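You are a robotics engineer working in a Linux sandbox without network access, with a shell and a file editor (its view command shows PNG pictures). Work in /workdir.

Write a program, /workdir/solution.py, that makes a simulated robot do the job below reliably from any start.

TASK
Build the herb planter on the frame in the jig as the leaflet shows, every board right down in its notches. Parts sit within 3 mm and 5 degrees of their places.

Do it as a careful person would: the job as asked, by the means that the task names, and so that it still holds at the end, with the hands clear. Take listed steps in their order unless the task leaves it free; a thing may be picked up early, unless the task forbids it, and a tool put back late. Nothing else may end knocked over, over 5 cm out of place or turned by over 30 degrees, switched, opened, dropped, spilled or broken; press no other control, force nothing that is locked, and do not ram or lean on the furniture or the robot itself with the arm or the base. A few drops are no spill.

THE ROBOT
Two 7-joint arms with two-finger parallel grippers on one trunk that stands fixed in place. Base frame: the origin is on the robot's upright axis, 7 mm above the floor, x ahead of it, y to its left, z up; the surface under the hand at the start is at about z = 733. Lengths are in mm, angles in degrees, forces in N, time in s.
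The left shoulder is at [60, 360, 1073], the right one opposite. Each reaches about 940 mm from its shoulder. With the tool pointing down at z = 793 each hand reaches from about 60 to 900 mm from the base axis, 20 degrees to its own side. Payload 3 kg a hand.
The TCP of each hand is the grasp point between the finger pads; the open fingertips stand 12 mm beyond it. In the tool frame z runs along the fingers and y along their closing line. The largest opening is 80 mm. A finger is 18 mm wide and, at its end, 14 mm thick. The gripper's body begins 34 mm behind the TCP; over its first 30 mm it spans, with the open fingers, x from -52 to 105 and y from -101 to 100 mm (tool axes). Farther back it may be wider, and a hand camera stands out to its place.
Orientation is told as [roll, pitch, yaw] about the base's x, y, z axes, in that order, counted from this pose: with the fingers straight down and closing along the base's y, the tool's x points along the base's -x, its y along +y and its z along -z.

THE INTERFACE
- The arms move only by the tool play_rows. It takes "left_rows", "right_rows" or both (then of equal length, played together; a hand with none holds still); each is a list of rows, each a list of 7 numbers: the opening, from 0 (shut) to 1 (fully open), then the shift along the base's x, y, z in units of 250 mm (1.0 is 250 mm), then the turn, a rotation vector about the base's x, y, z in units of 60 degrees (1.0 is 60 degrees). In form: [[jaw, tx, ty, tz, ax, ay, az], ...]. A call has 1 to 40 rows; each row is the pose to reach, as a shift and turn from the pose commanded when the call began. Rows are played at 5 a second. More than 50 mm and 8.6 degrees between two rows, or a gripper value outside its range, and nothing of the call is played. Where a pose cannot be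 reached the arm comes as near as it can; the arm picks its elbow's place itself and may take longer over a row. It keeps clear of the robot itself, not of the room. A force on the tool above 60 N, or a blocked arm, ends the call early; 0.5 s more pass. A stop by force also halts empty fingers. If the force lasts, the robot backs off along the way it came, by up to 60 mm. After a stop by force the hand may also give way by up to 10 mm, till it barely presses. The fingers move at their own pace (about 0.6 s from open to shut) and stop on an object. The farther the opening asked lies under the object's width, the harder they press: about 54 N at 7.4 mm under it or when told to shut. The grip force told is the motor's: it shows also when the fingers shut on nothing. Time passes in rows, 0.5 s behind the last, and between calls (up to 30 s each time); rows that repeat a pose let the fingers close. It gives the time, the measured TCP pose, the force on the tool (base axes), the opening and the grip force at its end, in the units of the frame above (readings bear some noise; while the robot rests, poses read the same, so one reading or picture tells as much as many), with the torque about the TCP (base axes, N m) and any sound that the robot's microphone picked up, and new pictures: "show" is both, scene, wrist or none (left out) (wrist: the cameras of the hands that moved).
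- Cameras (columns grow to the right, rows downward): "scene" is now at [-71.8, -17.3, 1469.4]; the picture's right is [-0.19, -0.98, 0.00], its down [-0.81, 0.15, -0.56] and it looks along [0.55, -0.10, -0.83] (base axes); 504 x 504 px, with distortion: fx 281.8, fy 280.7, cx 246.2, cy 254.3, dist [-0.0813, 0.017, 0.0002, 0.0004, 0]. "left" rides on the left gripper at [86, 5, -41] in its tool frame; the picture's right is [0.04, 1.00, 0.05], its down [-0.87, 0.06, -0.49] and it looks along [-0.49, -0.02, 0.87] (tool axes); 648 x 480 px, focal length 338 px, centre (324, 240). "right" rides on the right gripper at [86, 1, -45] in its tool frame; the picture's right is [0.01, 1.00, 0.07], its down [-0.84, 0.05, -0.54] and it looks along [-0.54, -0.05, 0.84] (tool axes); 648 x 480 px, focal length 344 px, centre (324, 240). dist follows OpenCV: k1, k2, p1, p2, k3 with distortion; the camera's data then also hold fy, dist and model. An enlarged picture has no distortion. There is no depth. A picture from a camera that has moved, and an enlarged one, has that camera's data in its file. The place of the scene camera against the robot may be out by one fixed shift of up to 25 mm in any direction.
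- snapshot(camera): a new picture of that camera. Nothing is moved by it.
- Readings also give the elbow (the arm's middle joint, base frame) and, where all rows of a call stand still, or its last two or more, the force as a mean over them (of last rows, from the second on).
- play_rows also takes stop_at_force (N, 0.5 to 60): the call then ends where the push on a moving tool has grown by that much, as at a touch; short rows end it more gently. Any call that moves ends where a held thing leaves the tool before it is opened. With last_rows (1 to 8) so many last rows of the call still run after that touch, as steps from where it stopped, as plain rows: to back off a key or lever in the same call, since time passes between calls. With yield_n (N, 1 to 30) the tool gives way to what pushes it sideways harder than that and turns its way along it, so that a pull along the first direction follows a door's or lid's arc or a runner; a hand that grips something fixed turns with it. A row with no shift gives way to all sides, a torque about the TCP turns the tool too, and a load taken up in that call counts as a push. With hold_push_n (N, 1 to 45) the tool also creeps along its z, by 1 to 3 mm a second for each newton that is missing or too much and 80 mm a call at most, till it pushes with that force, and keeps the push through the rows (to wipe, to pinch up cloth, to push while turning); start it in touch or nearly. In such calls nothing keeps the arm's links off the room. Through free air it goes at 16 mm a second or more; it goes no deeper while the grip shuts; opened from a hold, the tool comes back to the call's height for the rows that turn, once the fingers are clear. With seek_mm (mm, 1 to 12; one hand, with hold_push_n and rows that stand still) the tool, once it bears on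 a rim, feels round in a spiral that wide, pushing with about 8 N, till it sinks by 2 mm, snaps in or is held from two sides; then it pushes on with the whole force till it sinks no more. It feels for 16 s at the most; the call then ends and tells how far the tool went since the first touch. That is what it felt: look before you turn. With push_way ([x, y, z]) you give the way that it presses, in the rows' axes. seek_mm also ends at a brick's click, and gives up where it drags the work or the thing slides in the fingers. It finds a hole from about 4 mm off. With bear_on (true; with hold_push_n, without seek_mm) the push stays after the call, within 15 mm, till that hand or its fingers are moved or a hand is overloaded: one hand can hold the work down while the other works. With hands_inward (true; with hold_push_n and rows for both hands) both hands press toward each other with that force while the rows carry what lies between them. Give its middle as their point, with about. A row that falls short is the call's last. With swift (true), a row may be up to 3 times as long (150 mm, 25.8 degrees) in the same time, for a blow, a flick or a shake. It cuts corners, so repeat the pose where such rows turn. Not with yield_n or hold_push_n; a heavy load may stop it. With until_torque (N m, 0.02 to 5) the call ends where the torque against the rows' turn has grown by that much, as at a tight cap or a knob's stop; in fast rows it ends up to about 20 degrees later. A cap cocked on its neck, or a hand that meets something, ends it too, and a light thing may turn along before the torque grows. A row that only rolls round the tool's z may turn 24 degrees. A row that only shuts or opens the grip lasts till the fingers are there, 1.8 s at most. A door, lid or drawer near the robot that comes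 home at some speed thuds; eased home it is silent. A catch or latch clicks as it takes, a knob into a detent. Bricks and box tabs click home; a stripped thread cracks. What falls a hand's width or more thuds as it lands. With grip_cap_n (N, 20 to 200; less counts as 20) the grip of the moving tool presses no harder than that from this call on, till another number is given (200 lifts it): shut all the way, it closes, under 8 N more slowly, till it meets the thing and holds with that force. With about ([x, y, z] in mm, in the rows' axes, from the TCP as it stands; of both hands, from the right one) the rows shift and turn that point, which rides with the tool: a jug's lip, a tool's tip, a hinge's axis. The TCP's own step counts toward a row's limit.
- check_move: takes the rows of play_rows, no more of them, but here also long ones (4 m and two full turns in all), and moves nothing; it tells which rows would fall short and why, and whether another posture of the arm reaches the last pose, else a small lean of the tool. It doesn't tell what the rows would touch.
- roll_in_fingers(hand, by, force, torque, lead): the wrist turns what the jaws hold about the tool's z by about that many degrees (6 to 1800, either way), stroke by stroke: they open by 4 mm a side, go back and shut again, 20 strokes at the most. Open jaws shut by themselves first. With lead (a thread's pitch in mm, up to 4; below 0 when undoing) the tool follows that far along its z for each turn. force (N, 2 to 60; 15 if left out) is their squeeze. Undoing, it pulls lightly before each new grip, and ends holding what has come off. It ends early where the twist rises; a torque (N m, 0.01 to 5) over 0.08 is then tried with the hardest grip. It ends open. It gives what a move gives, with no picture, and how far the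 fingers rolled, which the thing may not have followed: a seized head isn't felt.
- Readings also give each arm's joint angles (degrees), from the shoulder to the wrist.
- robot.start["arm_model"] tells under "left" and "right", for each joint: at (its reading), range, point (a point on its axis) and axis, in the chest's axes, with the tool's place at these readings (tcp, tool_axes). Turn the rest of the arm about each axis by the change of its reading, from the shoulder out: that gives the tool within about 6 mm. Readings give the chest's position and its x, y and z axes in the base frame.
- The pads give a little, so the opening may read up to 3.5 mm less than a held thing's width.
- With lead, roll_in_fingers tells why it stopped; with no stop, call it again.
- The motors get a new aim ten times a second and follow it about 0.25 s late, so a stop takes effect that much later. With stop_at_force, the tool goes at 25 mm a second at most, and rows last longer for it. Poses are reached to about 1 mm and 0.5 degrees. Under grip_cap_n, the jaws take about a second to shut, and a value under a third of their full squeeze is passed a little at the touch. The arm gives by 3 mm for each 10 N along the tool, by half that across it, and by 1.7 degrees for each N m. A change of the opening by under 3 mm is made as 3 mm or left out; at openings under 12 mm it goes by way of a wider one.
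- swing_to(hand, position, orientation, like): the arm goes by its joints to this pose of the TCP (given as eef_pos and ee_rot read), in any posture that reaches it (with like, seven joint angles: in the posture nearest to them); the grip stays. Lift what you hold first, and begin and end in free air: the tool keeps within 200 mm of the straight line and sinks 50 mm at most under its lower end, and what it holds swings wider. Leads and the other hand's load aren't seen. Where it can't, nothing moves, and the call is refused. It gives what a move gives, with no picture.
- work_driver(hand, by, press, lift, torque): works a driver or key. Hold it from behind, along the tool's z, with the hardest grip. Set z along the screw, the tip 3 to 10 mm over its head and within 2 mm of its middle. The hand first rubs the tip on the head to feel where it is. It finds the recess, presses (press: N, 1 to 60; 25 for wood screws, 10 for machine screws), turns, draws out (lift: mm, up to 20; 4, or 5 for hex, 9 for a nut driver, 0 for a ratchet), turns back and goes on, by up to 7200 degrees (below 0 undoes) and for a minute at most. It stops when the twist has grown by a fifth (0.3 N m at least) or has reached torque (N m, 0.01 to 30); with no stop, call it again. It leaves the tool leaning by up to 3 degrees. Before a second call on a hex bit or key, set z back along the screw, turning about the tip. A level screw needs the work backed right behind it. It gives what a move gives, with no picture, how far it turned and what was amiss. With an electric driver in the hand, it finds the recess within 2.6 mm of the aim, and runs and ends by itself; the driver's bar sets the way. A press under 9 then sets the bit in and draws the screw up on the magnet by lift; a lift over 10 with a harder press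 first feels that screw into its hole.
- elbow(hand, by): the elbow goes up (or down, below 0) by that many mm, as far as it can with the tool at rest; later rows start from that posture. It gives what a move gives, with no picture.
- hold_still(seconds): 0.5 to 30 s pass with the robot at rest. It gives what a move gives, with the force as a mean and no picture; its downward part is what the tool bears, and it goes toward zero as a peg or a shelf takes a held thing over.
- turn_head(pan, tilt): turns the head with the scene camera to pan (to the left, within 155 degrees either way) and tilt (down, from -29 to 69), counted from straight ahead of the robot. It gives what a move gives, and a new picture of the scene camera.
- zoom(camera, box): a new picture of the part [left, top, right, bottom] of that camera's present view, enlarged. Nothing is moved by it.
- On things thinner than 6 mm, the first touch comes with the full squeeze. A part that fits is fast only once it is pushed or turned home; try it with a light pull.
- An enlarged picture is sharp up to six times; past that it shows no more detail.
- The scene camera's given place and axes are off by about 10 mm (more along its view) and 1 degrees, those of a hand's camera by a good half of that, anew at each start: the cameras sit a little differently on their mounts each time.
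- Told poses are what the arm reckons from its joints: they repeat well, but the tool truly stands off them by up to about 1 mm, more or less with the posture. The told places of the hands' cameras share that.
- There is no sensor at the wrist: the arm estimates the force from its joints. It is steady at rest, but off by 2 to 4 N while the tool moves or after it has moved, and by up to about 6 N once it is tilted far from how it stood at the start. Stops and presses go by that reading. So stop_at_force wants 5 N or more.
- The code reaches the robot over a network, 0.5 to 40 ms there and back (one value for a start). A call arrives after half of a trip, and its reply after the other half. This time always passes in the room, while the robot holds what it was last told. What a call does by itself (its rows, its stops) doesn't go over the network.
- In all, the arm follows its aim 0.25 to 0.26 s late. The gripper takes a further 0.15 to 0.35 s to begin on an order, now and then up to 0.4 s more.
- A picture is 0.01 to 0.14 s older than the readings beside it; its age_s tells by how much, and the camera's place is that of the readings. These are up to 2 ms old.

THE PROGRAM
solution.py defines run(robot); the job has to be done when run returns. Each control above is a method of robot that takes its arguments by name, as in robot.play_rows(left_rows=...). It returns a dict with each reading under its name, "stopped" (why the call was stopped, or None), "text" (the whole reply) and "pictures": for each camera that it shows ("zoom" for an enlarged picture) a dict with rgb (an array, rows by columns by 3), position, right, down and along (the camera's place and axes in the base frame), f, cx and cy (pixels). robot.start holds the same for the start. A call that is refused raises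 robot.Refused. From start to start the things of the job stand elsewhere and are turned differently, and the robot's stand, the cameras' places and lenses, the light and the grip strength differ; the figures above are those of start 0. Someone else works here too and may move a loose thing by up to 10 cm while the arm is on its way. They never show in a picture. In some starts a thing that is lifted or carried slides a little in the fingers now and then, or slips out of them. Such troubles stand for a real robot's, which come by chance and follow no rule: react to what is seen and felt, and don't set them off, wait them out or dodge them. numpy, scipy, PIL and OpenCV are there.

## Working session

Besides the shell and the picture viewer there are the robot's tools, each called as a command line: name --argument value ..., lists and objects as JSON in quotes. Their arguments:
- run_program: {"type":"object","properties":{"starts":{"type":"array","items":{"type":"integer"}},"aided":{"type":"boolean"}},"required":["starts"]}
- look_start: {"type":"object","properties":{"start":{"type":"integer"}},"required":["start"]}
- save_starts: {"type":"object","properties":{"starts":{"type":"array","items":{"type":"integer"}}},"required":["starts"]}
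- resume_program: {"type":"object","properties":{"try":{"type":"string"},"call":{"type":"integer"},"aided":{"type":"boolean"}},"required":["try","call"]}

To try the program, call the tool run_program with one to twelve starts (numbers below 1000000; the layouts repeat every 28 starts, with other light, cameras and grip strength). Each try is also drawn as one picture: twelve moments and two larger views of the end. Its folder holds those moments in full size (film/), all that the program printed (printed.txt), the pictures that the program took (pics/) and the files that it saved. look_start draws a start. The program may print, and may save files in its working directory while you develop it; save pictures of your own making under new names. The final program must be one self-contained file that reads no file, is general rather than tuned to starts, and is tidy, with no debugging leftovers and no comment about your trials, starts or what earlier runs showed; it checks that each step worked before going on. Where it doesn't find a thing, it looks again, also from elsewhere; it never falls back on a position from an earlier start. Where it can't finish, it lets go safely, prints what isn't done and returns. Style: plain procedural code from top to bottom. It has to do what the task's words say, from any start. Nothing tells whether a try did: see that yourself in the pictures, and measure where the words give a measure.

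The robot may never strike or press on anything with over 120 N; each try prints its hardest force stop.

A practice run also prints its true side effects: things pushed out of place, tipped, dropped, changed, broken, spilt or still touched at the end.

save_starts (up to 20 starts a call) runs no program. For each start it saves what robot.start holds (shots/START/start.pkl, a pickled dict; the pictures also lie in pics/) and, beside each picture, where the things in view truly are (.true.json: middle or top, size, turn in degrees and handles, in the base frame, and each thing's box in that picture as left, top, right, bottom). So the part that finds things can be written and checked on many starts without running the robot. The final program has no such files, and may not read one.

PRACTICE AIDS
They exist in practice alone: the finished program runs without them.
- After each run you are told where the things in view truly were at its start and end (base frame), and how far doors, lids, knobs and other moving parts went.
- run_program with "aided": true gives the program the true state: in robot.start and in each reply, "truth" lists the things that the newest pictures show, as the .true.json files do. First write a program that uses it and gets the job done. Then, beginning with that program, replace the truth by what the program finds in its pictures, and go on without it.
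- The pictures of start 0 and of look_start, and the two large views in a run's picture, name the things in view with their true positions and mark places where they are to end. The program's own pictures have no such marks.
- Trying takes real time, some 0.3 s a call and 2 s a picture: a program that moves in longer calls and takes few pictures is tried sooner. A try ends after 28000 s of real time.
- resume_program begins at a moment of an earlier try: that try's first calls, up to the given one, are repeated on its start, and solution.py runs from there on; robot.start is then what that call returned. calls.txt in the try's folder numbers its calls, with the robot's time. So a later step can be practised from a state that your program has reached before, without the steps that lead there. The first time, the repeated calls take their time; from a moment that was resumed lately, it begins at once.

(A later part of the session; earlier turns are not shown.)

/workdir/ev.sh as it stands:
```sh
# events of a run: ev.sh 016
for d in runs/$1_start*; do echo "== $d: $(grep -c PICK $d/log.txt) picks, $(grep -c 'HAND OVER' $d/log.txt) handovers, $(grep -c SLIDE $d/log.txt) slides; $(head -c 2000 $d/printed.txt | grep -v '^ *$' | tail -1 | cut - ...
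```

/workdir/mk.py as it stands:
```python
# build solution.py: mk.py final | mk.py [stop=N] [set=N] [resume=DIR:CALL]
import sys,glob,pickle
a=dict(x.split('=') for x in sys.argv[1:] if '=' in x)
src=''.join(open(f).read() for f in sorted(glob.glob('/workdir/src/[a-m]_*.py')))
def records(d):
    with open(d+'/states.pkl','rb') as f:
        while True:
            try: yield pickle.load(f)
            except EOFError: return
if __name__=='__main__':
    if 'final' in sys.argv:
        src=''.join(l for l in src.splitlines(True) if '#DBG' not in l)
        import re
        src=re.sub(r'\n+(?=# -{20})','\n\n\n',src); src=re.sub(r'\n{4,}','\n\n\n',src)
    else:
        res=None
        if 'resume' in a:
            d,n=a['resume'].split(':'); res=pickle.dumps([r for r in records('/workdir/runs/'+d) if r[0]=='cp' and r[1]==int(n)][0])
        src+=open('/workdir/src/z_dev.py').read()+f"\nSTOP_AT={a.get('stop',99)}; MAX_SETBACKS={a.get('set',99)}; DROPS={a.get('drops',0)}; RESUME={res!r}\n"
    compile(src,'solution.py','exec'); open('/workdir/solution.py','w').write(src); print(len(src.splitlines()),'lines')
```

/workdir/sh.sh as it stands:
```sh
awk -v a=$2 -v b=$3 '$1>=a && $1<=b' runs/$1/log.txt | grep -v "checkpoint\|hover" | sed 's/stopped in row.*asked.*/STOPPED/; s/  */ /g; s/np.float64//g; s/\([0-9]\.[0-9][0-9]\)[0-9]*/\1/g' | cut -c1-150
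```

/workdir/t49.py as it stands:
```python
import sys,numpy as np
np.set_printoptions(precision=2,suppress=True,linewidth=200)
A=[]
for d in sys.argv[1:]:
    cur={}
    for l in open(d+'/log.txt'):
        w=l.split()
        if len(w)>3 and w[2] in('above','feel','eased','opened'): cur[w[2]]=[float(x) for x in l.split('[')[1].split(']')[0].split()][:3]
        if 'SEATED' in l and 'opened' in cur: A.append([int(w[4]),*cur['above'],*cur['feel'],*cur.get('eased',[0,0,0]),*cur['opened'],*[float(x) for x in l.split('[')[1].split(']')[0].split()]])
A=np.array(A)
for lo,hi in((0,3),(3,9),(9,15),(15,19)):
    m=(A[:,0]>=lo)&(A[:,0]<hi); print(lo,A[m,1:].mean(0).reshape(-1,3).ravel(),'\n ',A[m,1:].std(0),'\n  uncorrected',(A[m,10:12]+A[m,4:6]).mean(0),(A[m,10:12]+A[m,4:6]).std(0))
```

run_program --starts '[157,174,175,176,177,178,179,180,181,185,186,187]'

```text
start 157: the program ran to its end; ended at 900 s after 630 calls; force stops 0; side effects: none; picture: runs/029_start157/film.png
truly, at the start (base frame, mm): floor slat middle [842.0, -360.0, 741.0], turned -143.0 degrees; floor slat middle [940.0, -424.0, 741.0], turned -172.0 degrees; floor slat middle [834.0, -448.0, 741.0], turned 157.0 degrees; long notched board middle [708.0, 8.0, 740.0], turned 177.0 degrees; long notched board middle [419.0, 11.0, 752.0], turned -74.0 degrees; short notched board middle [680.0, -301.0, 752.0], turned 0.0 degrees; short notched board middle [627.0, 189.0, 752.0], turned -13.0 degrees; long notched board middle [400.0, -245.0, 752.0], turned -121.0 degrees; long notched board middle [600.0, -343.0, 752.0], turned -23.0 degrees; short notched board middle [561.0, -414.0, 752.0], turned -12.0 degrees; short notched board middle [609.0, -479.0, 752.0], turned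 -3.0 degrees; long notched board middle [766.0, 258.0, 740.0], turned -8.0 degrees; long notched board middle [776.0, 361.0, 740.0], turned 19.0 degrees; short notched board middle [493.0, -540.0, 740.0], turned 149.0 degrees; short notched board middle [723.0, -661.0, 740.0], turned 124.0 degrees; dowelled strip middle [715.0, 81.0, 750.0], turned 174.0 degrees
truly, at the end (base frame, mm): long notched board middle [634.0, -141.0, 761.0], turned -95.0 degrees; long notched board middle [737.0, -149.0, 798.0], turned -95.0 degrees; short notched board middle [678.0, -234.0, 779.0], turned -5.0 degrees; short notched board middle [693.0, -57.0, 817.0], turned 176.0 degrees; long notched board middle [634.0, -141.0, 798.0], turned -95.0 degrees; long notched board middle [737.0, -149.0, 761.0], turned 85.0 degrees; short notched board middle [693.0, -56.0, 779.0], turned -5.0 degrees; short notched board middle [678.0, -234.0, 817.0], turned -5.0 degrees; long notched board middle [737.0, -149.0, 835.0], turned 85.0 degrees; long notched board middle [634.0, -142.0, 835.0], turned 85.0 degrees; short notched board middle [678.0, -234.0, 854.0], turned -4.0 degrees; short notched board middle [693.0, -57.0, 854.0], turned -4.0 degrees; dowelled strip middle [737.0, -149.0, 871.0], turned 85.0 degrees; dowelled strip middle [634.0, -141.0, 871.0], turned -95.0 degrees; dark cap rail middle [737.0, -148.0, 880.0], turned -95.0 degrees; dark cap rail middle [634.0, -141.0, 880.0], turned -95.0 degrees

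start 174: the program ran to its end; ended at 781 s after 534 calls; force stops 0; side effects: none; picture: runs/029_start174/film.png
truly, at the start (base frame, mm): floor slat middle [828.0, -292.0, 741.0], turned -20.0 degrees; floor slat middle [666.0, -568.0, 741.0], turned -115.0 degrees; floor slat middle [757.0, -419.0, 741.0], turned 10.0 degrees; long notched board middle [637.0, -495.0, 752.0], turned 7.0 degrees; long notched board middle [705.0, 115.0, 752.0], turned -5.0 degrees; short notched board middle [589.0, -290.0, 752.0], turned -13.0 degrees; short notched board middle [372.0, -159.0, 752.0], turned 128.0 degrees; long notched board middle [590.0, -334.0, 752.0], turned -5.0 degrees; long notched board middle [665.0, 236.0, 752.0], turned -16.0 degrees; short notched board middle [603.0, -378.0, 740.0], turned -3.0 degrees; short notched board middle [586.0, -445.0, 752.0], turned -7.0 degrees; long notched board middle [721.0, 78.0, 752.0], turned 175.0 degrees; long notched board middle [631.0, 410.0, 740.0], turned 163.0 degrees; short notched board middle [729.0, 298.0, 752.0], turned 161.0 degrees; short notched board middle [480.0, -599.0, 740.0], turned -86.0 degrees; dowelled strip middle [475.0, -42.0, 750.0], turned -90.0 degrees
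truly, at the end (base frame, mm): long notched board middle [700.0, -112.0, 843.0], turned 86.0 degrees; long notched board middle [700.0, -111.0, 802.0], turned -94.0 degrees; short notched board middle [637.0, -203.0, 782.0], turned -5.0 degrees; short notched board middle [652.0, -11.0, 782.0], turned 175.0 degrees; long notched board middle [700.0, -112.0, 762.0], turned 85.0 degrees; long notched board middle [589.0, -103.0, 802.0], turned -95.0 degrees; short notched board middle [652.0, -11.0, 823.0], turned -4.0 degrees; short notched board middle [637.0, -203.0, 823.0], turned -4.0 degrees; long notched board middle [589.0, -103.0, 762.0], turned 85.0 degrees; long notched board middle [589.0, -103.0, 843.0], turned -94.0 degrees; short notched board middle [637.0, -203.0, 863.0], turned -5.0 degrees; short notched board middle [652.0, -11.0, 863.0], turned -5.0 degrees; dowelled strip middle [590.0, -102.0, 881.0], turned -95.0 degrees; dowelled strip middle [700.0, -111.0, 881.0], turned -95.0 degrees; dark cap rail middle [590.0, -102.0, 891.0], turned 86.0 degrees; dark cap rail middle [700.0, -111.0, 891.0], turned -95.0 degrees

start 175: the program ran to its end; ended at 838 s after 583 calls; force stops 0; side effects: none; picture: runs/029_start175/film.png
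truly, at the start (base frame, mm): floor slat middle [778.0, -545.0, 757.0], turned 145.0 degrees; floor slat middle [856.0, -695.0, 757.0], turned 3.0 degrees; floor slat middle [680.0, -678.0, 757.0], turned -6.0 degrees; long notched board middle [774.0, -196.0, 769.0], turned -15.0 degrees; long notched board middle [770.0, 35.0, 769.0], turned 159.0 degrees; short notched board middle [617.0, -489.0, 769.0], turned -10.0 degrees; short notched board middle [525.0, -510.0, 769.0], turned -24.0 degrees; long notched board middle [814.0, -76.0, 756.0], turned 164.0 degrees; long notched board middle [502.0, -316.0, 769.0], turned 65.0 degrees; short notched board middle [500.0, -538.0, 769.0], turned -25.0 degrees; short notched board middle [730.0, -126.0, 769.0], turned 166.0 degrees; long notched board middle [551.0, -601.0, 769.0], turned -7.0 degrees; long notched board middle [827.0, 124.0, 756.0], turned 159.0 degrees; short notched board middle [526.0, -676.0, 756.0], turned -14.0 degrees; short notched board middle [706.0, -791.0, 756.0], turned 134.0 degrees; dowelled strip middle [501.0, -41.0, 766.0], turned -71.0 degrees
truly, at the end (base frame, mm): long notched board middle [620.0, -311.0, 778.0], turned 76.0 degrees; long notched board middle [620.0, -311.0, 819.0], turned 76.0 degrees; short notched board middle [650.0, -418.0, 799.0], turned -14.0 degrees; short notched board middle [650.0, -418.0, 839.0], turned -15.0 degrees; long notched board middle [728.0, -339.0, 859.0], turned -105.0 degrees; long notched board middle [728.0, -339.0, 778.0], turned 76.0 degrees; short notched board middle [699.0, -232.0, 839.0], turned -14.0 degrees; short notched board middle [698.0, -232.0, 799.0], turned 166.0 degrees; long notched board middle [728.0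, -339.0, 819.0], turned 76.0 degrees; long notched board middle [620.0, -311.0, 859.0], turned -105.0 degrees; short notched board middle [650.0, -418.0, 879.0], turned 165.0 degrees; short notched board middle [699.0, -231.0, 880.0], turned 165.0 degrees; dowelled strip middle [728.0, -338.0, 897.0], turned -105.0 degrees; dowelled strip middle [620.0, -310.0, 897.0], turned -105.0 degrees; dark cap rail middle [728.0, -338.0, 907.0], turned -105.0 degrees; dark cap rail middle [620.0, -310.0, 907.0], turned 75.0 degrees

start 176: the program ran to its end; ended at 738 s after 508 calls; force stops 0; side effects: none; picture: runs/029_start176/film.png
truly, at the start (base frame, mm): floor slat middle [725.0, -349.0, 746.0], turned 2.0 degrees; floor slat middle [774.0, -433.0, 746.0], turned 14.0 degrees; floor slat middle [627.0, -672.0, 746.0], turned -162.0 degrees; long notched board middle [455.0, 68.0, 757.0], turned 105.0 degrees; long notched board middle [550.0, -359.0, 757.0], turned -2.0 degrees; short notched board middle [589.0, -277.0, 757.0], turned -18.0 degrees; short notched board middle [627.0, 27.0, 757.0], turned -19.0 degrees; long notched board middle [578.0, -504.0, 757.0], turned -174.0 degrees; long notched board middle [381.0, -185.0, 757.0], turned 103.0 degrees; short notched board middle [600.0, -407.0, 757.0], turned -12.0 degrees; short notched board middle [500.0, -443.0, 745.0], turned -8.0 degrees; long notched board middle [703.0, 236.0, 757.0], turned 2.0 degrees; long notched board middle [675.0, 297.0, 745.0], turned -6.0 degrees; short notched board middle [656.0, 143.0, 757.0], turned 180.0 degrees; short notched board middle [507.0, -585.0, 745.0], turned -162.0 degrees; dowelled strip middle [681.0, 185.0, 754.0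], turned 4.0 degrees
truly, at the end (base frame, mm): floor slat middle [658.0, -77.0, 766.0], turned -6.0 degrees; floor slat middle [651.0, -135.0, 766.0], turned -6.0 degrees; floor slat middle [646.0, -192.0, 766.0], turned 174.0 degrees; long notched board middle [599.0, -129.0, 766.0], turned 84.0 degrees; long notched board middle [705.0, -140.0, 766.0], turned 84.0 degrees; short notched board middle [643.0, -225.0, 785.0], turned -6.0 degrees; short notched board middle [662.0, -44.0, 785.0], turned -6.0 degrees; long notched board middle [600.0, -129.0, 804.0], turned -96.0 degrees; long notched board middle [705.0, -140.0, 804.0], turned 84.0 degrees; short notched board middle [643.0, -226.0, 823.0], turned -6.0 degrees; short notched board middle [643.0, -225.0, 862.0], turned -6.0 degrees; long notched board middle [705.0, -140.0, 842.0], turned 84.0 degrees; long notched board middle [600.0, -129.0, 842.0], turned 84.0 degrees; short notched board middle [662.0, -44.0, 823.0], turned -6.0 degrees; short notched board middle [662.0, -44.0, 862.0], turned 174.0 degrees; dowelled strip middle [600.0, -129.0, 878.0], turned -96.0 degrees

start 177: the program ran to its end; ended at 769 s after 535 calls; force stops 0; side effects: none; picture: runs/029_start177/film.png
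truly, at the start (base frame, mm): floor slat middle [877.0, -383.0, 743.0], turned 176.0 degrees; floor slat middle [831.0, -474.0, 743.0], turned -14.0 degrees; floor slat middle [779.0, -628.0, 743.0], turned 45.0 degrees; long notched board middle [627.0, -575.0, 754.0], turned 20.0 degrees; long notched board middle [676.0, 17.0, 754.0], turned -5.0 degrees; short notched board middle [706.0, -366.0, 754.0], turned 2.0 degrees; short notched board middle [569.0, -407.0, 754.0], turned -1.0 degrees; long notched board middle [649.0, 113.0, 754.0], turned 22.0 degrees; long notched board middle [497.0, -2.0, 754.0], turned -89.0 degrees; short notched board middle [661.0, -457.0, 754.0], turned -5.0 degrees; short notched board middle [600.0, -516.0, 742.0], turned -177.0 degrees; long notched board middle [619.0, 210.0, 754.0], turned 16.0 degrees; long notched board middle [642.0, 310.0, 742.0], turned -168.0 degrees; short notched board middle [666.0, -21.0, 754.0], turned 2.0 degrees; short notched board middle [484.0, -669.0, 742.0], turned 172.0 degrees; dowelled strip middle [375.0, -265.0, 752.0], turned -79.0 degrees
truly, at the end (base frame, mm): long notched board middle [606.0, -199.0, 802.0], turned 93.0 degrees; long notched board middle [713.0, -192.0, 763.0], turned 93.0 degrees; short notched board middle [664.0, -288.0, 783.0], turned 3.0 degrees; short notched board middle [665.0, -288.0, 822.0], turned 3.0 degrees; long notched board middle [713.0, -193.0, 802.0], turned 93.0 degrees; long notched board middle [606.0, -198.0, 763.0], turned -87.0 degrees; short notched board middle [655.0, -103.0, 822.0], turned 3.0 degrees; short notched board middle [665.0, -289.0, 861.0], turned 3.0 degrees; long notched board middle [714.0, -193.0, 841.0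], turned -87.0 degrees; long notched board middle [607.0, -199.0, 841.0], turned -87.0 degrees; short notched board middle [655.0, -103.0, 783.0], turned 3.0 degrees; short notched board middle [655.0, -104.0, 861.0], turned -177.0 degrees; dowelled strip middle [713.0, -193.0, 877.0], turned -87.0 degrees; dowelled strip middle [606.0, -199.0, 877.0], turned -87.0 degrees; dark cap rail middle [606.0, -199.0, 887.0], turned -87.0 degrees; dark cap rail middle [713.0, -193.0, 887.0], turned -87.0 degrees

start 178: the program ran to its end; ended at 773 s after 521 calls; force stops 0; side effects: none; picture: runs/029_start178/film.png
truly, at the start (base frame, mm): floor slat middle [819.0, -122.0, 740.0], turned -67.0 degrees; floor slat middle [773.0, -262.0, 740.0], turned 40.0 degrees; floor slat middle [903.0, -216.0, 740.0], turned -34.0 degrees; long notched board middle [491.0, 364.0, 752.0], turned -172.0 degrees; long notched board middle [397.0, -163.0, 752.0], turned 172.0 degrees; short notched board middle [613.0, -136.0, 752.0], turned 4.0 degrees; short notched board middle [662.0, 227.0, 752.0], turned 179.0 degrees; long notched board middle [636.0, 324.0, 752.0], turned -3.0 degrees; long notched board middle [623.0, 276.0, 752.0], turned -178.0 degrees; short notched board middle [628.0, -233.0, 739.0], turned -176.0 degrees; short notched board middle [591.0, -291.0, 752.0], turned -4.0 degrees; long notched board middle [664.0, 456.0, 752.0], turned 26.0 degrees; long notched board middle [542.0, 506.0, 739.0], turned 9.0 degrees; short notched board middle [438.0, 169.0, 752.0], turned -100.0 degrees; short notched board middle [812.0, -400.0, 739.0], turned -162.0 degrees; dowelled strip middle [667.0, -186.0, 749.0], turned -177.0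 degrees
truly, at the end (base frame, mm): long notched board middle [615.0, 45.0, 800.0], turned 95.0 degrees; long notched board middle [722.0, 54.0, 800.0], turned 95.0 degrees; short notched board middle [660.0, 142.0, 780.0], turned -175.0 degrees; short notched board middle [676.0, -43.0, 780.0], turned 5.0 degrees; long notched board middle [615.0, 45.0, 761.0], turned -85.0 degrees; short notched board middle [677.0, -42.0, 858.0], turned -175.0 degrees; short notched board middle [660.0, 142.0, 819.0], turned -175.0 degrees; long notched board middle [722.0, 55.0, 839.0], turned -85.0 degrees; long notched board middle [615.0, 45.0, 839.0], turned 95.0 degrees; short notched board middle [676.0, -43.0, 819.0], turned -175.0 degrees; short notched board middle [661.0, 142.0, 858.0], turned -175.0 degrees; dowelled strip middle [722.0, 55.0, 875.0], turned -85.0 degrees; dowelled strip middle [615.0, 45.0, 875.0], turned 95.0 degrees; dark cap rail middle [722.0, 54.0, 885.0], turned -85.0 degrees; dark cap rail middle [615.0, 45.0, 885.0], turned 95.0 degrees

start 179: the program ran to its end; ended at 775 s after 539 calls; force stops 0; side effects: none; picture: runs/029_start179/film.png
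truly, at the start (base frame, mm): floor slat middle [813.0, -452.0, 749.0], turned -8.0 degrees; floor slat middle [758.0, -515.0, 749.0], turned -9.0 degrees; floor slat middle [701.0, -682.0, 749.0], turned 112.0 degrees; long notched board middle [743.0, -78.0, 761.0], turned -10.0 degrees; long notched board middle [558.0, -61.0, 761.0], turned -106.0 degrees; short notched board middle [599.0, -390.0, 761.0], turned -22.0 degrees; short notched board middle [590.0, -426.0, 761.0], turned -26.0 degrees; long notched board middle [798.0, 44.0, 761.0], turned -6.0 degrees; long notched board middle [746.0, 95.0, 761.0], turned 3.0 degrees; short notched board middle [602.0, -497.0, 761.0], turned -2.0 degrees; short notched board middle [592.0, -546.0, 761.0], turned 12.0 degrees; long notched board middle [753.0, 176.0, 761.0], turned -16.0 degrees; long notched board middle [897.0, 270.0, 748.0], turned 160.0 degrees; short notched board middle [400.0, -528.0, 748.0], turned 164.0 degrees; short notched board middle [525.0, -753.0, 748.0], turned 23.0 degrees; dowelled strip middle [754.0, 8.0, 758.0], turned 168.0 degrees
truly, at the end (base frame, mm): long notched board middle [749.0, -233.0, 770.0], turned 77.0 degrees; long notched board middle [647.0, -209.0, 770.0], turned -103.0 degrees; short notched board middle [678.0, -309.0, 789.0], turned -13.0 degrees; short notched board middle [719.0, -133.0, 789.0], turned -13.0 degrees; long notched board middle [750.0, -233.0, 808.0], turned -103.0 degrees; long notched board middle [647.0, -209.0, 808.0], turned -103.0 degrees; short notched board middle [677.0, -309.0, 827.0], turned -13.0 degrees; short notched board middle [719.0, -133.0, 827.0], turned -13.0 degrees; long notched board middle [749.0,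 -233.0, 846.0], turned -103.0 degrees; long notched board middle [647.0, -209.0, 846.0], turned -103.0 degrees; short notched board middle [678.0, -309.0, 865.0], turned -13.0 degrees; short notched board middle [719.0, -133.0, 865.0], turned 167.0 degrees; dowelled strip middle [749.0, -233.0, 882.0], turned 77.0 degrees; dowelled strip middle [647.0, -209.0, 882.0], turned -103.0 degrees; dark cap rail middle [647.0, -209.0, 891.0], turned 77.0 degrees; dark cap rail middle [749.0, -233.0, 891.0], turned -103.0 degrees

start 180: the program ran to its end; ended at 844 s after 555 calls; force stops 0; side effects: none; picture: runs/029_start180/film.png
truly, at the start (base frame, mm): floor slat middle [793.0, -304.0, 754.0], turned -65.0 degrees; floor slat middle [740.0, -503.0, 754.0], turned -117.0 degrees; floor slat middle [533.0, -619.0, 754.0], turned -132.0 degrees; long notched board middle [697.0, 73.0, 753.0], turned 162.0 degrees; long notched board middle [690.0, 148.0, 765.0], turned -3.0 degrees; short notched board middle [589.0, -247.0, 753.0], turned 174.0 degrees; short notched board middle [669.0, -315.0, 765.0], turned -12.0 degrees; long notched board middle [730.0, 182.0, 765.0], turned -6.0 degrees; long notched board middle [711.0, 236.0, 765.0], turned -10.0 degrees; short notched board middle [728.0, 298.0, 765.0], turned -10.0 degrees; short notched board middle [656.0, -405.0, 765.0], turned -2.0 degrees; long notched board middle [638.0, -344.0, 765.0], turned -13.0 degrees; long notched board middle [776.0, 406.0, 753.0], turned -3.0 degrees; short notched board middle [540.0, -445.0, 753.0], turned 179.0 degrees; short notched board middle [576.0, -495.0, 765.0], turned 7.0 degrees; dowelled strip middle [473.0, -30.0, 763.0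], turned 68.0 degrees
truly, at the end (base frame, mm): floor slat middle [666.0, -151.0, 774.0], turned 173.0 degrees; long notched board middle [726.0, -101.0, 850.0], turned -97.0 degrees; long notched board middle [621.0, -88.0, 774.0], turned -97.0 degrees; short notched board middle [685.0, -4.0, 793.0], turned 173.0 degrees; short notched board middle [662.0, -184.0, 793.0], turned -7.0 degrees; long notched board middle [726.0, -100.0, 812.0], turned 83.0 degrees; long notched board middle [621.0, -87.0, 812.0], turned -97.0 degrees; short notched board middle [685.0, -4.0, 831.0], turned -7.0 degrees; short notched board middle [663.0, -184.0, 831.0], turned -8.0 degrees; long notched board middle [726.0, -101.0, 774.0], turned 83.0 degrees; long notched board middle [622.0, -87.0, 850.0], turned 83.0 degrees; short notched board middle [685.0, -3.0, 869.0], turned 173.0 degrees; short notched board middle [663.0, -184.0, 870.0], turned -8.0 degrees; dowelled strip middle [726.0, -100.0, 886.0], turned 83.0 degrees; dowelled strip middle [621.0, -87.0, 886.0], turned -97.0 degrees; dark cap rail middle [726.0, -100.0, 896.0], turned 83.0 degrees

start 181: the program ran to its end; ended at 882 s after 590 calls; force stops 0; side effects: none; picture: runs/029_start181/film.png
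truly, at the start (base frame, mm): floor slat middle [929.0, -416.0, 741.0], turned 39.0 degrees; floor slat middle [821.0, -285.0, 741.0], turned -168.0 degrees; floor slat middle [807.0, -378.0, 741.0], turned -102.0 degrees; long notched board middle [619.0, 89.0, 752.0], turned 21.0 degrees; long notched board middle [680.0, 161.0, 752.0], turned -3.0 degrees; short notched board middle [617.0, -258.0, 752.0], turned -4.0 degrees; short notched board middle [567.0, -310.0, 752.0], turned 17.0 degrees; long notched board middle [708.0, 203.0, 740.0], turned 175.0 degrees; long notched board middle [742.0, 261.0, 740.0], turned -1.0 degrees; short notched board middle [637.0, -344.0, 752.0], turned 8.0 degrees; short notched board middle [445.0, -211.0, 752.0], turned -77.0 degrees; long notched board middle [618.0, -408.0, 752.0], turned 171.0 degrees; long notched board middle [717.0, 421.0, 740.0], turned -5.0 degrees; short notched board middle [501.0, -454.0, 740.0], turned 180.0 degrees; short notched board middle [589.0, -571.0, 740.0], turned 45.0 degrees; dowelled strip middle [438.0, 56.0, 749.0], turned -75.0 degrees
truly, at the end (base frame, mm): floor slat middle [655.0, -127.0, 760.0], turned 179.0 degrees; floor slat middle [657.0, -16.0, 760.0], turned 179.0 degrees; floor slat middle [657.0, -72.0, 760.0], turned 179.0 degrees; long notched board middle [708.0, -73.0, 760.0], turned 89.0 degrees; long notched board middle [606.0, -71.0, 760.0], turned -91.0 degrees; short notched board middle [655.0, -160.0, 779.0], turned -1.0 degrees; short notched board middle [656.0, -160.0, 816.0], turned -1.0 degrees; long notched board middle [607.0, -71.0, 797.0], turned -91.0 degrees; long notched board middle [708.0, -73.0, 834.0], turned 89.0 degrees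; short notched board middle [659.0, 16.0, 816.0], turned -1.0 degrees; short notched board middle [659.0, 16.0, 779.0], turned -1.0 degrees; long notched board middle [708.0, -73.0, 797.0], turned -91.0 degrees; long notched board middle [606.0, -72.0, 834.0], turned 89.0 degrees; short notched board middle [655.0, -160.0, 852.0], turned 179.0 degrees; short notched board middle [658.0, 16.0, 853.0], turned -1.0 degrees; dowelled strip middle [707.0, -73.0, 869.0], turned -91.0 degrees

start 185: the program ran to its end; ended at 991 s after 662 calls; force stops 0; side effects: none; picture: runs/029_start185/film.png
truly, at the start (base frame, mm): floor slat middle [842.0, -360.0, 741.0], turned -143.0 degrees; floor slat middle [940.0, -424.0, 741.0], turned -172.0 degrees; floor slat middle [834.0, -448.0, 741.0], turned 157.0 degrees; long notched board middle [708.0, 8.0, 740.0], turned 177.0 degrees; long notched board middle [419.0, 11.0, 752.0], turned -74.0 degrees; short notched board middle [680.0, -301.0, 752.0], turned 0.0 degrees; short notched board middle [627.0, 189.0, 752.0], turned -13.0 degrees; long notched board middle [400.0, -245.0, 752.0], turned -121.0 degrees; long notched board middle [600.0, -343.0, 752.0], turned -23.0 degrees; short notched board middle [561.0, -414.0, 752.0], turned -12.0 degrees; short notched board middle [609.0, -479.0, 752.0], turned -3.0 degrees; long notched board middle [766.0, 258.0, 740.0], turned -8.0 degrees; long notched board middle [776.0, 361.0, 740.0], turned 19.0 degrees; short notched board middle [493.0, -540.0, 740.0], turned 149.0 degrees; short notched board middle [723.0, -661.0, 740.0], turned 124.0 degrees; dowelled strip middle [715.0, 81.0, 750.0], turned 174.0 degrees
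truly, at the end (base frame, mm): long notched board middle [634.0, -140.0, 761.0], turned -95.0 degrees; long notched board middle [737.0, -149.0, 798.0], turned -95.0 degrees; short notched board middle [678.0, -234.0, 780.0], turned -5.0 degrees; short notched board middle [693.0, -56.0, 817.0], turned 176.0 degrees; long notched board middle [634.0, -141.0, 798.0], turned -95.0 degrees; long notched board middle [737.0, -149.0, 761.0], turned 85.0 degrees; short notched board middle [693.0, -56.0, 780.0], turned -5.0 degrees; short notched board middle [678.0, -234.0, 817.0], turned -5.0 degrees; long notched board middle [737.0, -149.0, 836.0], turned 85.0 degrees; long notched board middle [634.0, -141.0, 836.0], turned 85.0 degrees; short notched board middle [678.0, -233.0, 854.0], turned -5.0 degrees; short notched board middle [693.0, -56.0, 854.0], turned -4.0 degrees; dowelled strip middle [737.0, -148.0, 871.0], turned 85.0 degrees; dowelled strip middle [634.0, -140.0, 871.0], turned -95.0 degrees; dark cap rail middle [737.0, -148.0, 880.0], turned -95.0 degrees; dark cap rail middle [634.0, -140.0, 880.0], turned 85.0 degrees

start 186: the program ran to its end; ended at 870 s after 587 calls; force stops 0; side effects: none; picture: runs/029_start186/film.png
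truly, at the start (base frame, mm): floor slat middle [804.0, -287.0, 753.0], turned 85.0 degrees; floor slat middle [939.0, -378.0, 753.0], turned 14.0 degrees; floor slat middle [773.0, -483.0, 753.0], turned 133.0 degrees; long notched board middle [753.0, 67.0, 752.0], turned 3.0 degrees; long notched board middle [611.0, 126.0, 752.0], turned -174.0 degrees; short notched board middle [674.0, -286.0, 764.0], turned -13.0 degrees; short notched board middle [621.0, -339.0, 764.0], turned 0.0 degrees; long notched board middle [630.0, -376.0, 764.0], turned -4.0 degrees; long notched board middle [693.0, 220.0, 764.0], turned 5.0 degrees; short notched board middle [632.0, 177.0, 764.0], turned 1.0 degrees; short notched board middle [400.0, -81.0, 764.0], turned -77.0 degrees; long notched board middle [625.0, 270.0, 764.0], turned 1.0 degrees; long notched board middle [781.0, 390.0, 752.0], turned -166.0 degrees; short notched board middle [634.0, -486.0, 764.0], turned -2.0 degrees; short notched board middle [664.0, -583.0, 752.0], turned 120.0 degrees; dowelled strip middle [663.0, -429.0, 761.0], turned 7.0 degrees
truly, at the end (base frame, mm): long notched board middle [720.0, -90.0, 847.0], turned -86.0 degrees; long notched board middle [720.0, -90.0, 772.0], turned 94.0 degrees; short notched board middle [675.0, -183.0, 791.0], turned 4.0 degrees; short notched board middle [663.0, -4.0, 791.0], turned 4.0 degrees; long notched board middle [617.0, -97.0, 772.0], turned 94.0 degrees; long notched board middle [721.0, -90.0, 810.0], turned 94.0 degrees; short notched board middle [675.0, -183.0, 829.0], turned -176.0 degrees; short notched board middle [663.0, -4.0, 829.0], turned 4.0 degrees; long notched board middle [617.0, -97.0, 810.0], turned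 -86.0 degrees; long notched board middle [617.0, -97.0, 847.0], turned -86.0 degrees; short notched board middle [674.0, -183.0, 866.0], turned 4.0 degrees; short notched board middle [663.0, -4.0, 866.0], turned -176.0 degrees; dowelled strip middle [617.0, -97.0, 883.0], turned 94.0 degrees; dowelled strip middle [720.0, -90.0, 883.0], turned 94.0 degrees; dark cap rail middle [616.0, -97.0, 892.0], turned 94.0 degrees; dark cap rail middle [720.0, -90.0, 892.0], turned -86.0 degrees

start 187: the program ran to its end; ended at 828 s after 561 calls; force stops 0; side effects: none; picture: runs/029_start187/film.png
truly, at the start (base frame, mm): floor slat middle [802.0, -350.0, 740.0], turned 20.0 degrees; floor slat middle [839.0, -437.0, 740.0], turned 39.0 degrees; floor slat middle [781.0, -614.0, 740.0], turned -6.0 degrees; long notched board middle [789.0, 28.0, 739.0], turned 172.0 degrees; long notched board middle [745.0, 108.0, 739.0], turned 177.0 degrees; short notched board middle [730.0, 156.0, 751.0], turned 176.0 degrees; short notched board middle [605.0, -489.0, 751.0], turned 4.0 degrees; long notched board middle [612.0, -250.0, 751.0], turned 172.0 degrees; long notched board middle [802.0, 194.0, 739.0], turned 172.0 degrees; short notched board middle [430.0, -138.0, 751.0], turned -10.0 degrees; short notched board middle [488.0, -398.0, 751.0], turned -10.0 degrees; long notched board middle [624.0, -315.0, 751.0], turned -18.0 degrees; long notched board middle [703.0, 417.0, 739.0], turned 98.0 degrees; short notched board middle [507.0, 64.0, 751.0], turned -85.0 degrees; short notched board middle [622.0, -606.0, 739.0], turned -78.0 degrees; dowelled strip middle [750.0, 267.0, 749.0], turned 4.0 degrees
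truly, at the end (base frame, mm): floor slat middle [700.0, -56.0, 760.0], turned -8.0 degrees; floor slat middle [692.0, -113.0, 760.0], turned -8.0 degrees; floor slat middle [684.0, -170.0, 760.0], turned -8.0 degrees; long notched board middle [641.0, -105.0, 799.0], turned 82.0 degrees; long notched board middle [746.0, -120.0, 799.0], turned 82.0 degrees; short notched board middle [681.0, -204.0, 818.0], turned -8.0 degrees; short notched board middle [680.0, -203.0, 857.0], turned -8.0 degrees; long notched board middle [745.0, -121.0, 760.0], turned -98.0 degrees; long notched board middle [746.0, -120.0, 837.0], turned -98.0 degrees; short notched board middle [706.0, -22.0, 780.0], turned 172.0 degrees; short notched board middle [707.0, -22.0, 818.0], turned 172.0 degrees; long notched board middle [640.0, -106.0, 760.0], turned 82.0 degrees; long notched board middle [641.0, -105.0, 837.0], turned -98.0 degrees; short notched board middle [680.0, -204.0, 780.0], turned 172.0 degrees; short notched board middle [706.0, -22.0, 857.0], turned -8.0 degrees; dowelled strip middle [640.0, -105.0, 873.0], turned -98.0 degrees
```

```bash
cd /workdir && bash ev.sh 029 110 | grep -v "WOUND\|DETOUR\|SWING"; python t49.py runs/029_* | grep -v uncorr; grep -h "SEATED slat" runs/029_*/log.txt | tr -d '[]' | awk '{s+=$6;q+=$6*$6;n++; if($6<lo)lo=$6; if($6>hi)hi=$6} END{print s/n, sqrt(q/n-s*s/n/n),lo,hi}'; for d in runs/029_*; do echo -n "$(grep -c ' above ' $d/log.txt) "; done; grep SEATED runs/029_start178/log.txt | head -5
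```

```text
== runs/029_start157: 26 picks, 5 handovers, 1 slides; The planter is built.
 54 72.7 loose [3, 6, 6, 2, 2] [0.78 0.81 0.81] 0.84 0
 630 899.9 END 19
== runs/029_start174: 23 picks, 3 handovers, 1 slides; The planter is built.
 58 84.0 loose [3, 6, 6, 2, 2] [0.7 0.73 0.76] 0.8 0
 534 780.6 END 19
== runs/029_start175: 26 picks, 4 handovers, 1 slides; The planter is built.
 59 76.1 loose [3, 6, 6, 2, 2] [0.72 0.72 0.76] 0.81 0
 583 838.4 END 19
== runs/029_start176: 22 picks, 3 handovers, 1 slides; The planter is built.
 52 72.0 FALLEN short [626.97 27.49 757.31] [-0. -0. -1.] 0.83 306.05
 52 72.0 FALLEN short [ 507.38 -584.99 745.11] [-0. -1. 0.] 0.79 262.97
 52 72.0 loose [3, 6, 6, 2, 2] [0.79 0.79 0.8 ] 0.83 0
 508 738.4 END 19
== runs/029_start177: 23 picks, 3 handovers, 1 slides; The planter is built.
 55 73.4 loose [3, 6, 6, 2, 2] [0.81 0.82 0.84] 0.87 0
 535 769.0 END 19
== runs/029_start178: 22 picks, 3 handovers, 0 slides; The planter is built.
 59 86.1 loose [3, 6, 6, 2, 2] [0.83 0.83 0.84] 0.86 0
 521 773.1 END 19
== runs/029_start179: 24 picks, 3 handovers, 1 slides; The planter is built.
 53 72.1 loose [3, 6, 6, 2, 2] [0.8 0.8 0.8] 0.85 0
 539 774.9 END 19
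== runs/029_start180: 24 picks, 4 handovers, 1 slides; The planter is built.
 58 85.4 loose [3, 6, 6, 2, 2] [0.73 0.79 0.8 ] 0.82 0
 555 843.7 END 19
== runs/029_start181: 24 picks, 5 handovers, 1 slides; The planter is built.
 59 86.4 FALLEN short [ 589.46 -571.25 740.74] [ 0. -1. 0.] 0.85 253.82
 59 86.4 loose [3, 6, 6, 2, 2] [0.84 0.84 0.84] 0.87 0
 590 881.8 END 19
== runs/029_start185: 26 picks, 5 handovers, 3 slides; The planter is built.
 49 69.8 FALLEN strip [796.91 116.64 743.37] [ 0. -0. 1.] 0.86 279.21
 49 69.8 loose [3, 6, 6, 2, 2] [0.82 0.83 0.83] 0.85 0
 52 104.8 SETBACK things are not where they were
 105 166.8 loose [3, 6, 6, 2, 2] [0.82 0.82 0.82] 0.85 0
 662 991.4 END 19
== runs/029_start186: 25 picks, 4 handovers, 1 slides; The planter is built.
 57 80.9 loose [3, 6, 6, 2, 2] [0.78 0.8 0.81] 0.84 0
 587 870.0 END 19
== runs/029_start187: 24 picks, 5 handovers, 0 slides; The planter is built.
 50 70.0 loose [3, 6, 6, 2, 2] [0.83 0.84 0.84] 0.86 0
 561 827.8 END 19
0 [ 0.09  0.02  0.13  0.82  0.25  3.29  0.18  0.11  0.38 -0.03  0.08  0.08 -0.13 -0.05  0.11] 
  [0.28 0.3  0.3  0.27 0.33 0.41 0.31 0.35 0.47 0.25 0.32 0.45 0.29 0.31 0.11] 
3 [ 0.07  0.01 -0.03  0.61  0.07  3.53  0.24  0.15  0.8   0.11  0.08  0.42 -0.03  0.07 -0.06] 
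  [0.31 0.3  0.32 0.38 0.35 1.1  0.35 0.33 1.26 0.3  0.27 1.25 0.4  0.36 0.32] 
9 [ 0.05  0.01  0.03  0.55  0.01  3.3   0.32  0.02  0.61  0.12 -0.02  0.11 -0.04  0.09 -0.11] 
  [0.29 0.29 0.32 0.35 0.42 0.93 0.27 0.41 1.13 0.3  0.32 1.17 0.4  0.35 0.37] 
15 [-0.    0.06  0.08  0.68  0.26  3.62  0.34  0.22  0.98  0.12  0.06  0.46 -0.28 -0.06  0.18] 
  [0.29 0.31 0.28 0.28 0.41 0.53 0.29 0.36 0.73 0.27 0.32 0.78 0.46 0.37 0.46] 
-0.130833 0.287087 -1.07 0.35
22 19 19 19 19 19 19 19 22 19 19 19   79  133.7 SEATED slat 0 [-0.43 -0.6   0.13] [ 0.41 -0.27 -0.09] 0.87
  99  159.7 SEATED slat 1 [-0.01 -0.53 -0.02] [ 0.08  0.02 -0.03] 0.83
 130  206.3 SEATED slat 2 [0.17 0.04 0.15] [0.21 0.01 0.14] 0.83
 153  239.7 SEATED long 3 [-0.4   0.13  0.11] [ 0.45 -0.16 -0.16] 0.78
 172  265.2 SEATED long 4 [-0.37  0.11 -0.13] [ 0.48 -0.04 -0.08] 0.77
```

View /workdir/runs/029_start178/film.png

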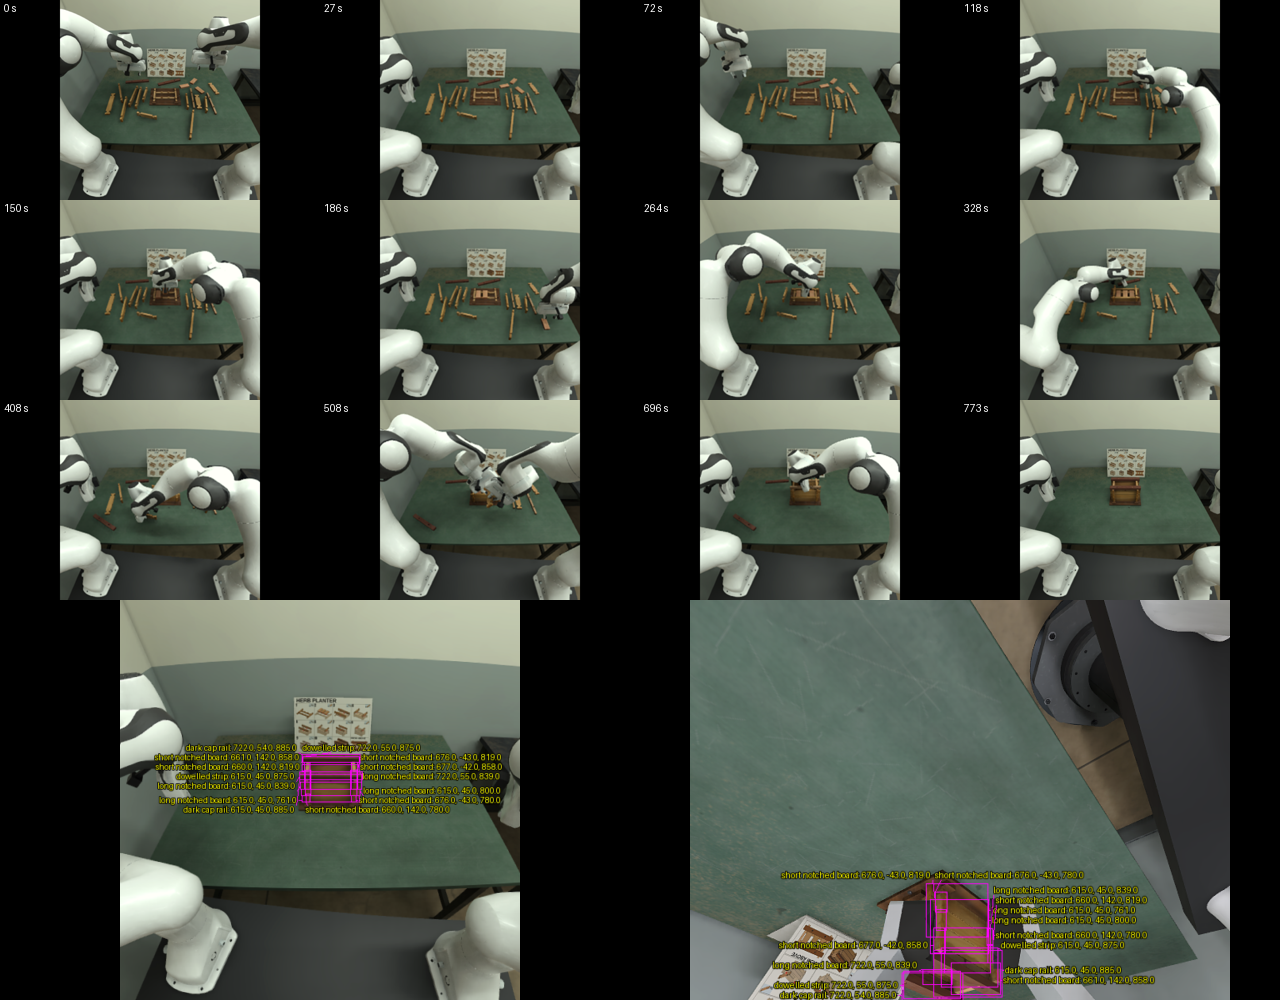

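```bash
cd /workdir && for s in 157 181; do echo == $s; grep -E "planter|above|feel|SEATED|in hand|PICK" runs/029_start$s/log.txt | grep -A1 -B4 " above " | grep -v "^--" | sed 's/stopped in row.*asked.*/STOPPED/; s/  */ /g' | grep -B9 -A7 STOPPED | grep -v above| cut -c1-120; done; bash sh.sh 029_start185 49 53; for d in runs/029_*; do grep " opened " $d/log.txt | tr -d '[]' | awk -v d=$d '$6>2.3||$6<-2 {print d,$0}' | sed 's/  */ /g'; done
```

```text
== 157
 533 779.0 in hand [-0. 0.01 0.29 -0. -0.08 0.01] 0.58 0.59
 533 779.0 planter [-0.34 -0.46 0.78 0.02 0.14 0.21] 0.71
 535 782.9 feel [ 0.8 0.41 3.39 0.53 -0.13 0.12] [-1.3, -0.8, 6.4] None
 549 801.5 feel [ 0.04 0.76 -1.54 0.13 0.18 -0.13] [-0.4, -0.4, 0.1] None
 556 810.3 in hand [ 0.1 -0.03 -1.83 0. -2.99 -0.17] 0.69 0.67
 558 811.4 in hand [-0. -0.06 0.06 -0.05 -0.02 0.01] 0.69 0.72
 558 811.4 planter [-0.53 0.92 -0.95 0.03 0.17 0.4 ] 0.58
 560 815.5 feel [ 1.16 0.04 11.34 0.17 -0.37 -0.06] [-0.2, -0.2, 1.0] STOPPED
 563 817.5 in hand [ 0. 0.16 -0.33 0. -0.19 -0.08] 0.7 0.72
 565 818.6 in hand [ 0. -0.11 0.16 -0.03 0.07 0.06] 0.7 0.73
 565 818.6 planter [-0.47 0.59 -1.17 0.19 0.11 0.3 ] 0.61
 567 822.6 feel [ 0.58 -0.56 11.13 0.27 -0.61 -0.07] [-1.0, 0.3, 0.1] STOPPED
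 570 824.6 in hand [ 0. 0.04 0.18 0.08 0.15 -0.01] 0.67 0.7
 572 825.8 in hand [ 0. -0.09 -0.06 -0.01 -0.1 0.04] 0.68 0.72
 572 825.8 planter [-0.47 0.91 -1.08 0.19 0.1 0.36] 0.64
 574 829.2 feel [-0.24 -0.1 16.29 0.54 -0.36 0.15] [0.0, -1.2, 2.6] STOPPED
 577 831.2 in hand [ 0.12 0.14 -0.71 0.06 -2.49 0.02] 0.57 0.69
 579 832.4 in hand [ 0. -0.17 0.39 0.07 0.21 0.09] 0.69 0.7
 579 832.4 planter [-0.68 0.75 -1.3 0.16 0.05 -0.06] 0.66
 581 836.2 feel [ 0.63 -0.12 2.64 0.03 -0.2 0.07] [-1.5, -0.7, 3.8] None
 593 852.8 feel [ 0.64 0.39 0.1 0.01 0.1 -0.32] [-1.4, 1.3, -0.8] None
 598 860.0 in hand [-0.64 0.02 0.65 0.04 -0.39 0.11] 0.57 0.57
== 181
 428 656.1 in hand [-0.15 0.04 0.32 -0. -0.15 -0.02] 0.61 0.6
 428 656.1 planter [-0.32 -0.49 -0.5 0.05 0.05 0.29] 0.67
 430 660.0 feel [ 0.46 -0.67 4.12 -0.01 -0.63 0.04] [0.4, 2.6, 4.8] None
 453 693.3 feel [ 0.22 0.54 0.39 0.08 0.16 -0.29] [1.6, 1.8, 2.3] None
 459 702.8 in hand [-0.49 0.16 -0.61 -0.79 0.32 0.08] 0.59 0.59
 461 704.0 in hand [-0.57 0.85 2.02 0.38 -1.48 0.57] 0.65 0.65
 461 704.0 planter [-0.98 -0.52 -0.54 0.05 0.01 0.11] 0.63
 463 707.9 feel [ 0.81 -0.32 11.67 -0.1 -0.36 0.34] [-0.8, 2.9, 1.0] STOPPED
 466 710.0 in hand [ 0.18 -0.32 0.19 -0.62 -0.41 -0.12] 0.6 0.59
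 468 711.2 in hand [-0.1 0.77 0.11 0.61 -0.02 0.52] 0.66 0.66
 468 711.2 planter [-0.65 -0.52 -0.08 0.05 0.15 0.04] 0.63
 470 715.0 feel [-0.05 -0.79 11.4 -0.24 -0.78 -0.15] [-1.3, 1.8, 2.4] STOPPED
 473 717.1 in hand [ 0.5 -0.22 -0.97 -0.38 0.22 -0.06] 0.55 0.56
 475 718.3 in hand [-0.09 0.42 -0. 0.35 0.05 0.28] 0.63 0.63
 475 718.3 planter [-0. -0.62 -0.19 0.08 0.15 -0.01] 0.66
 477 722.3 feel [ 0.38 -0.75 6.33 0.02 -1.12 0.06] [-4.1, 2.7, 10.9] None
 490 740.8 feel [ 0.29 0.04 -0.13 -0.07 -0.12 -0.08] [0.0, 1.5, 1.2] None
 494 746.2 in hand [ 0.01 -0.12 1.1 0.02 -0.68 0.1 ] 0.65 0.65
--
 517 777.4 in hand [-0.01 0.05 -0.22 0.23 0.14 0.01] 0.55 0.55
 517 777.4 planter [ 0.52 0.04 -0.82 0.06 0.42 -0.08] 0.54
 519 781.4 feel [ 0.49 -0.74 2.54 -0.16 0.07 -0.22] [-1.5, 3.8, 3.2] None
 544 821.3 feel [ 0.15 -0.32 0.37 0.05 -0.08 -0.12] [0.6, 0.9, 1.4] None
 551 832.0 in hand [ 0.76 0.12 -2.11 0.03 -3. 0.07] 0.69 0.7
 553 833.2 in hand [ 0.03 -0.01 -0.06 0.05 0.04 -0. ] 0.7 0.7
 553 833.2 planter [ 0.39 0.58 -0.15 -0.04 0.07 -0.07] 0.65
 555 837.2 feel [ 0.9 0.36 7.1 0.34 -0.18 0.2 ] [-0.8, 1.4, 3.0] STOPPED
 558 839.5 in hand [ 0.22 0.03 -1.99 -0.04 0.85 -0.03] 0.62 0.62
 560 840.7 in hand [ 0.03 -0.05 0.14 -0.04 0.18 0.01] 0.64 0.64
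 560 840.7 planter [-0.11 0.83 0.43 0.01 0.07 0.01] 0.71
 562 844.5 feel [ 0.55 0.13 4.43 0.47 0.09 -0.28] [-1.4, -0.3, 10.2] None
 574 859.9 feel [ 0.3 -0.14 -0.33 0.13 -0.03 0.16] [-0.6, 0.9, 1.3] None
 579 868.7 in hand [ 0.2 0.14 0.71 -0.03 0.23 -0.14] 0.69 0.69
 49 69.8 FALLEN strip [796.91 116.64 743.37] [ 0. -0. 1.] 0.86 279.21
 49 69.8 loose [3, 6, 6, 2, 2] [0.82 0.83 0.83] 0.85 0
 49 69.8 SLIDE right cap [ 897.58 -175.93 764.25] [ 0.54 -0.35 -0.77] [-35. -60.62 0. ]
 52 104.8 confirm cap [ 0. -0. 0. 0. 0. 0.] 0.0 False
 52 104.8 SETBACK things are not where they were
runs/029_start157 199 302.3 opened 0.28 -0.1 2.38 -0.18 0.21 -0.02 0.2, 0.4, 0.3
runs/029_start175 240 347.8 opened -0.55 -0.08 2.53 -0.14 -0.05 0.08 -0.4, 0.9, 1.1
runs/029_start175 259 372.2 opened -0.36 0.3 2.88 -0.34 -0.02 0.16 0.7, 0.0, 1.2
runs/029_start175 382 551.0 opened 0.53 0.03 2.67 -0.06 0.1 -0.13 -1.0, 0.7, 1.1
runs/029_start178 149 236.7 opened 0.38 0.59 -2.6 0.18 -0.2 -0. 0.5, -1.2, 0.2
runs/029_start178 168 262.3 opened -0.01 -0.18 -2.38 0.02 0.14 -0.23 0.1, -1.2, 1.6
runs/029_start178 208 317.3 opened -0.18 0.16 -2.21 0.04 0.19 0.04 0.2, -1.0, 0.6
runs/029_start178 259 393.6 opened -0.26 -0.07 -2.15 -0.16 0.01 0.11 -0.7, -2.9, 1.3
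runs/029_start178 366 549.8 opened -0.12 -0.1 -2.25 -0.16 0.13 0.1 1.7, -1.6, 0.3
runs/029_start179 241 345.2 opened -0.31 0.09 2.67 -0.04 -0.03 0.06 0.5, 1.4, 0.0
runs/029_start179 483 695.2 opened 0.46 -0.1 2.4 0.19 0.15 0.05 -0.7, 1.6, -0.4
runs/029_start180 297 473.9 opened -0.19 0.46 2.6 0.05 0.22 -0.08 -1.1, -0.9, -2.0
runs/029_start181 479 724.6 opened -0.42 -0.25 4.23 0.16 -0.02 -0.04 0.2, 2.3, -1.1
```

```bash
cd /workdir && cp -r src src_bak6 && python mk.py final && (python -m pyflakes solution.py 2>&1 | head; grep -nE "note\(|DBG|checkpoint|open\(|truth|pickle|start [0-9]|run [0-9]" solution.py; awk 'length>125' solution.py | wc -l; awk 'length>130' solution.py; grep -n "#" solution.py | cut -c1-170; python - <<'E'
import ast,collections,re
src=open('/workdir/solution.py').read(); t=ast.parse(src)
names=collections.Counter(n.id for n in ast.walk(t) if isinstance(n,ast.Name) and isinstance(n.ctx,ast.Load))
for n in t.body:
    if isinstance(n,ast.FunctionDef):
        if not names[n.name]: print('unused function',n.name)
        loads={x.id for x in ast.walk(n) if isinstance(x,ast.Name) and isinstance(x.ctx,ast.Load)}
        for x in ast.walk(n):
            if isinstance(x,ast.Name) and isinstance(x.ctx,ast.Store) and x.id not in loads and x.id!='_': print('unused var',n.name,x.id)
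            if isinstance(x,ast.arg) and x.arg not in loads: print('unused arg',n.name,x.arg)
    elif isinstance(n,ast.Assign):
        for x in ast.walk(n.targets[0]):
            if isinstance(x,ast.Name) and not names[x.id]: print('unused const',x.id)
E
)
```

```text
1654 lines
python3.13: No module named pyflakes
3
23:HAND_GAP = 10.0     # between the two hands as they pass a part
24:AWKWARD = 6.5       # the cost above which a grasp is not relied on
26:# What is known of the robot and the bench; run() fills it in.
38:# ---------------------------------------------------------------- poses
87:# ---------------------------------------------------------------- arms
192:            share = 0.0     # the tool may be pressing on something, which holds it off its aim
196:            world.reply = world.robot.elbow(hand=hand, by=150)      # long moves let the elbow wander aside
221:# ---------------------------------------------------------------- boxes
297:# ---------------------------------------------------------------- shapes of the kit
300:END_X, WALL_Y = 95.0, 55.0      # the planter's end and side walls, from its middle
447:# ---------------------------------------------------------------- hand cameras
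597:# ---------------------------------------------------------------- fitting shapes to edges in the pictures
615:    # Edges that run close beside each other blur into one.
694:                rates[:, 0] = 0     # with no cross edge in sight, the view can't tell where the item is lengthwise
752:# ---------------------------------------------------------------- finding things on the bench
896:# ---------------------------------------------------------------- finding parts that lean or lie on other things
966:# ---------------------------------------------------------------- surveying the bench
1132:# ---------------------------------------------------------------- planning
1324:# ---------------------------------------------------------------- handling
1409:    world.failed.append(part.pose @ inverse(plan.grip))     # until it is known to have worked
1458:    if abs(third) > 45:     # the upper arm has wound up against the shoulder
1525:            set_jaw(hand, 0)    # eases off first, since the press skews the arm a little
1551:# ---------------------------------------------------------------- the job
unused function run
```

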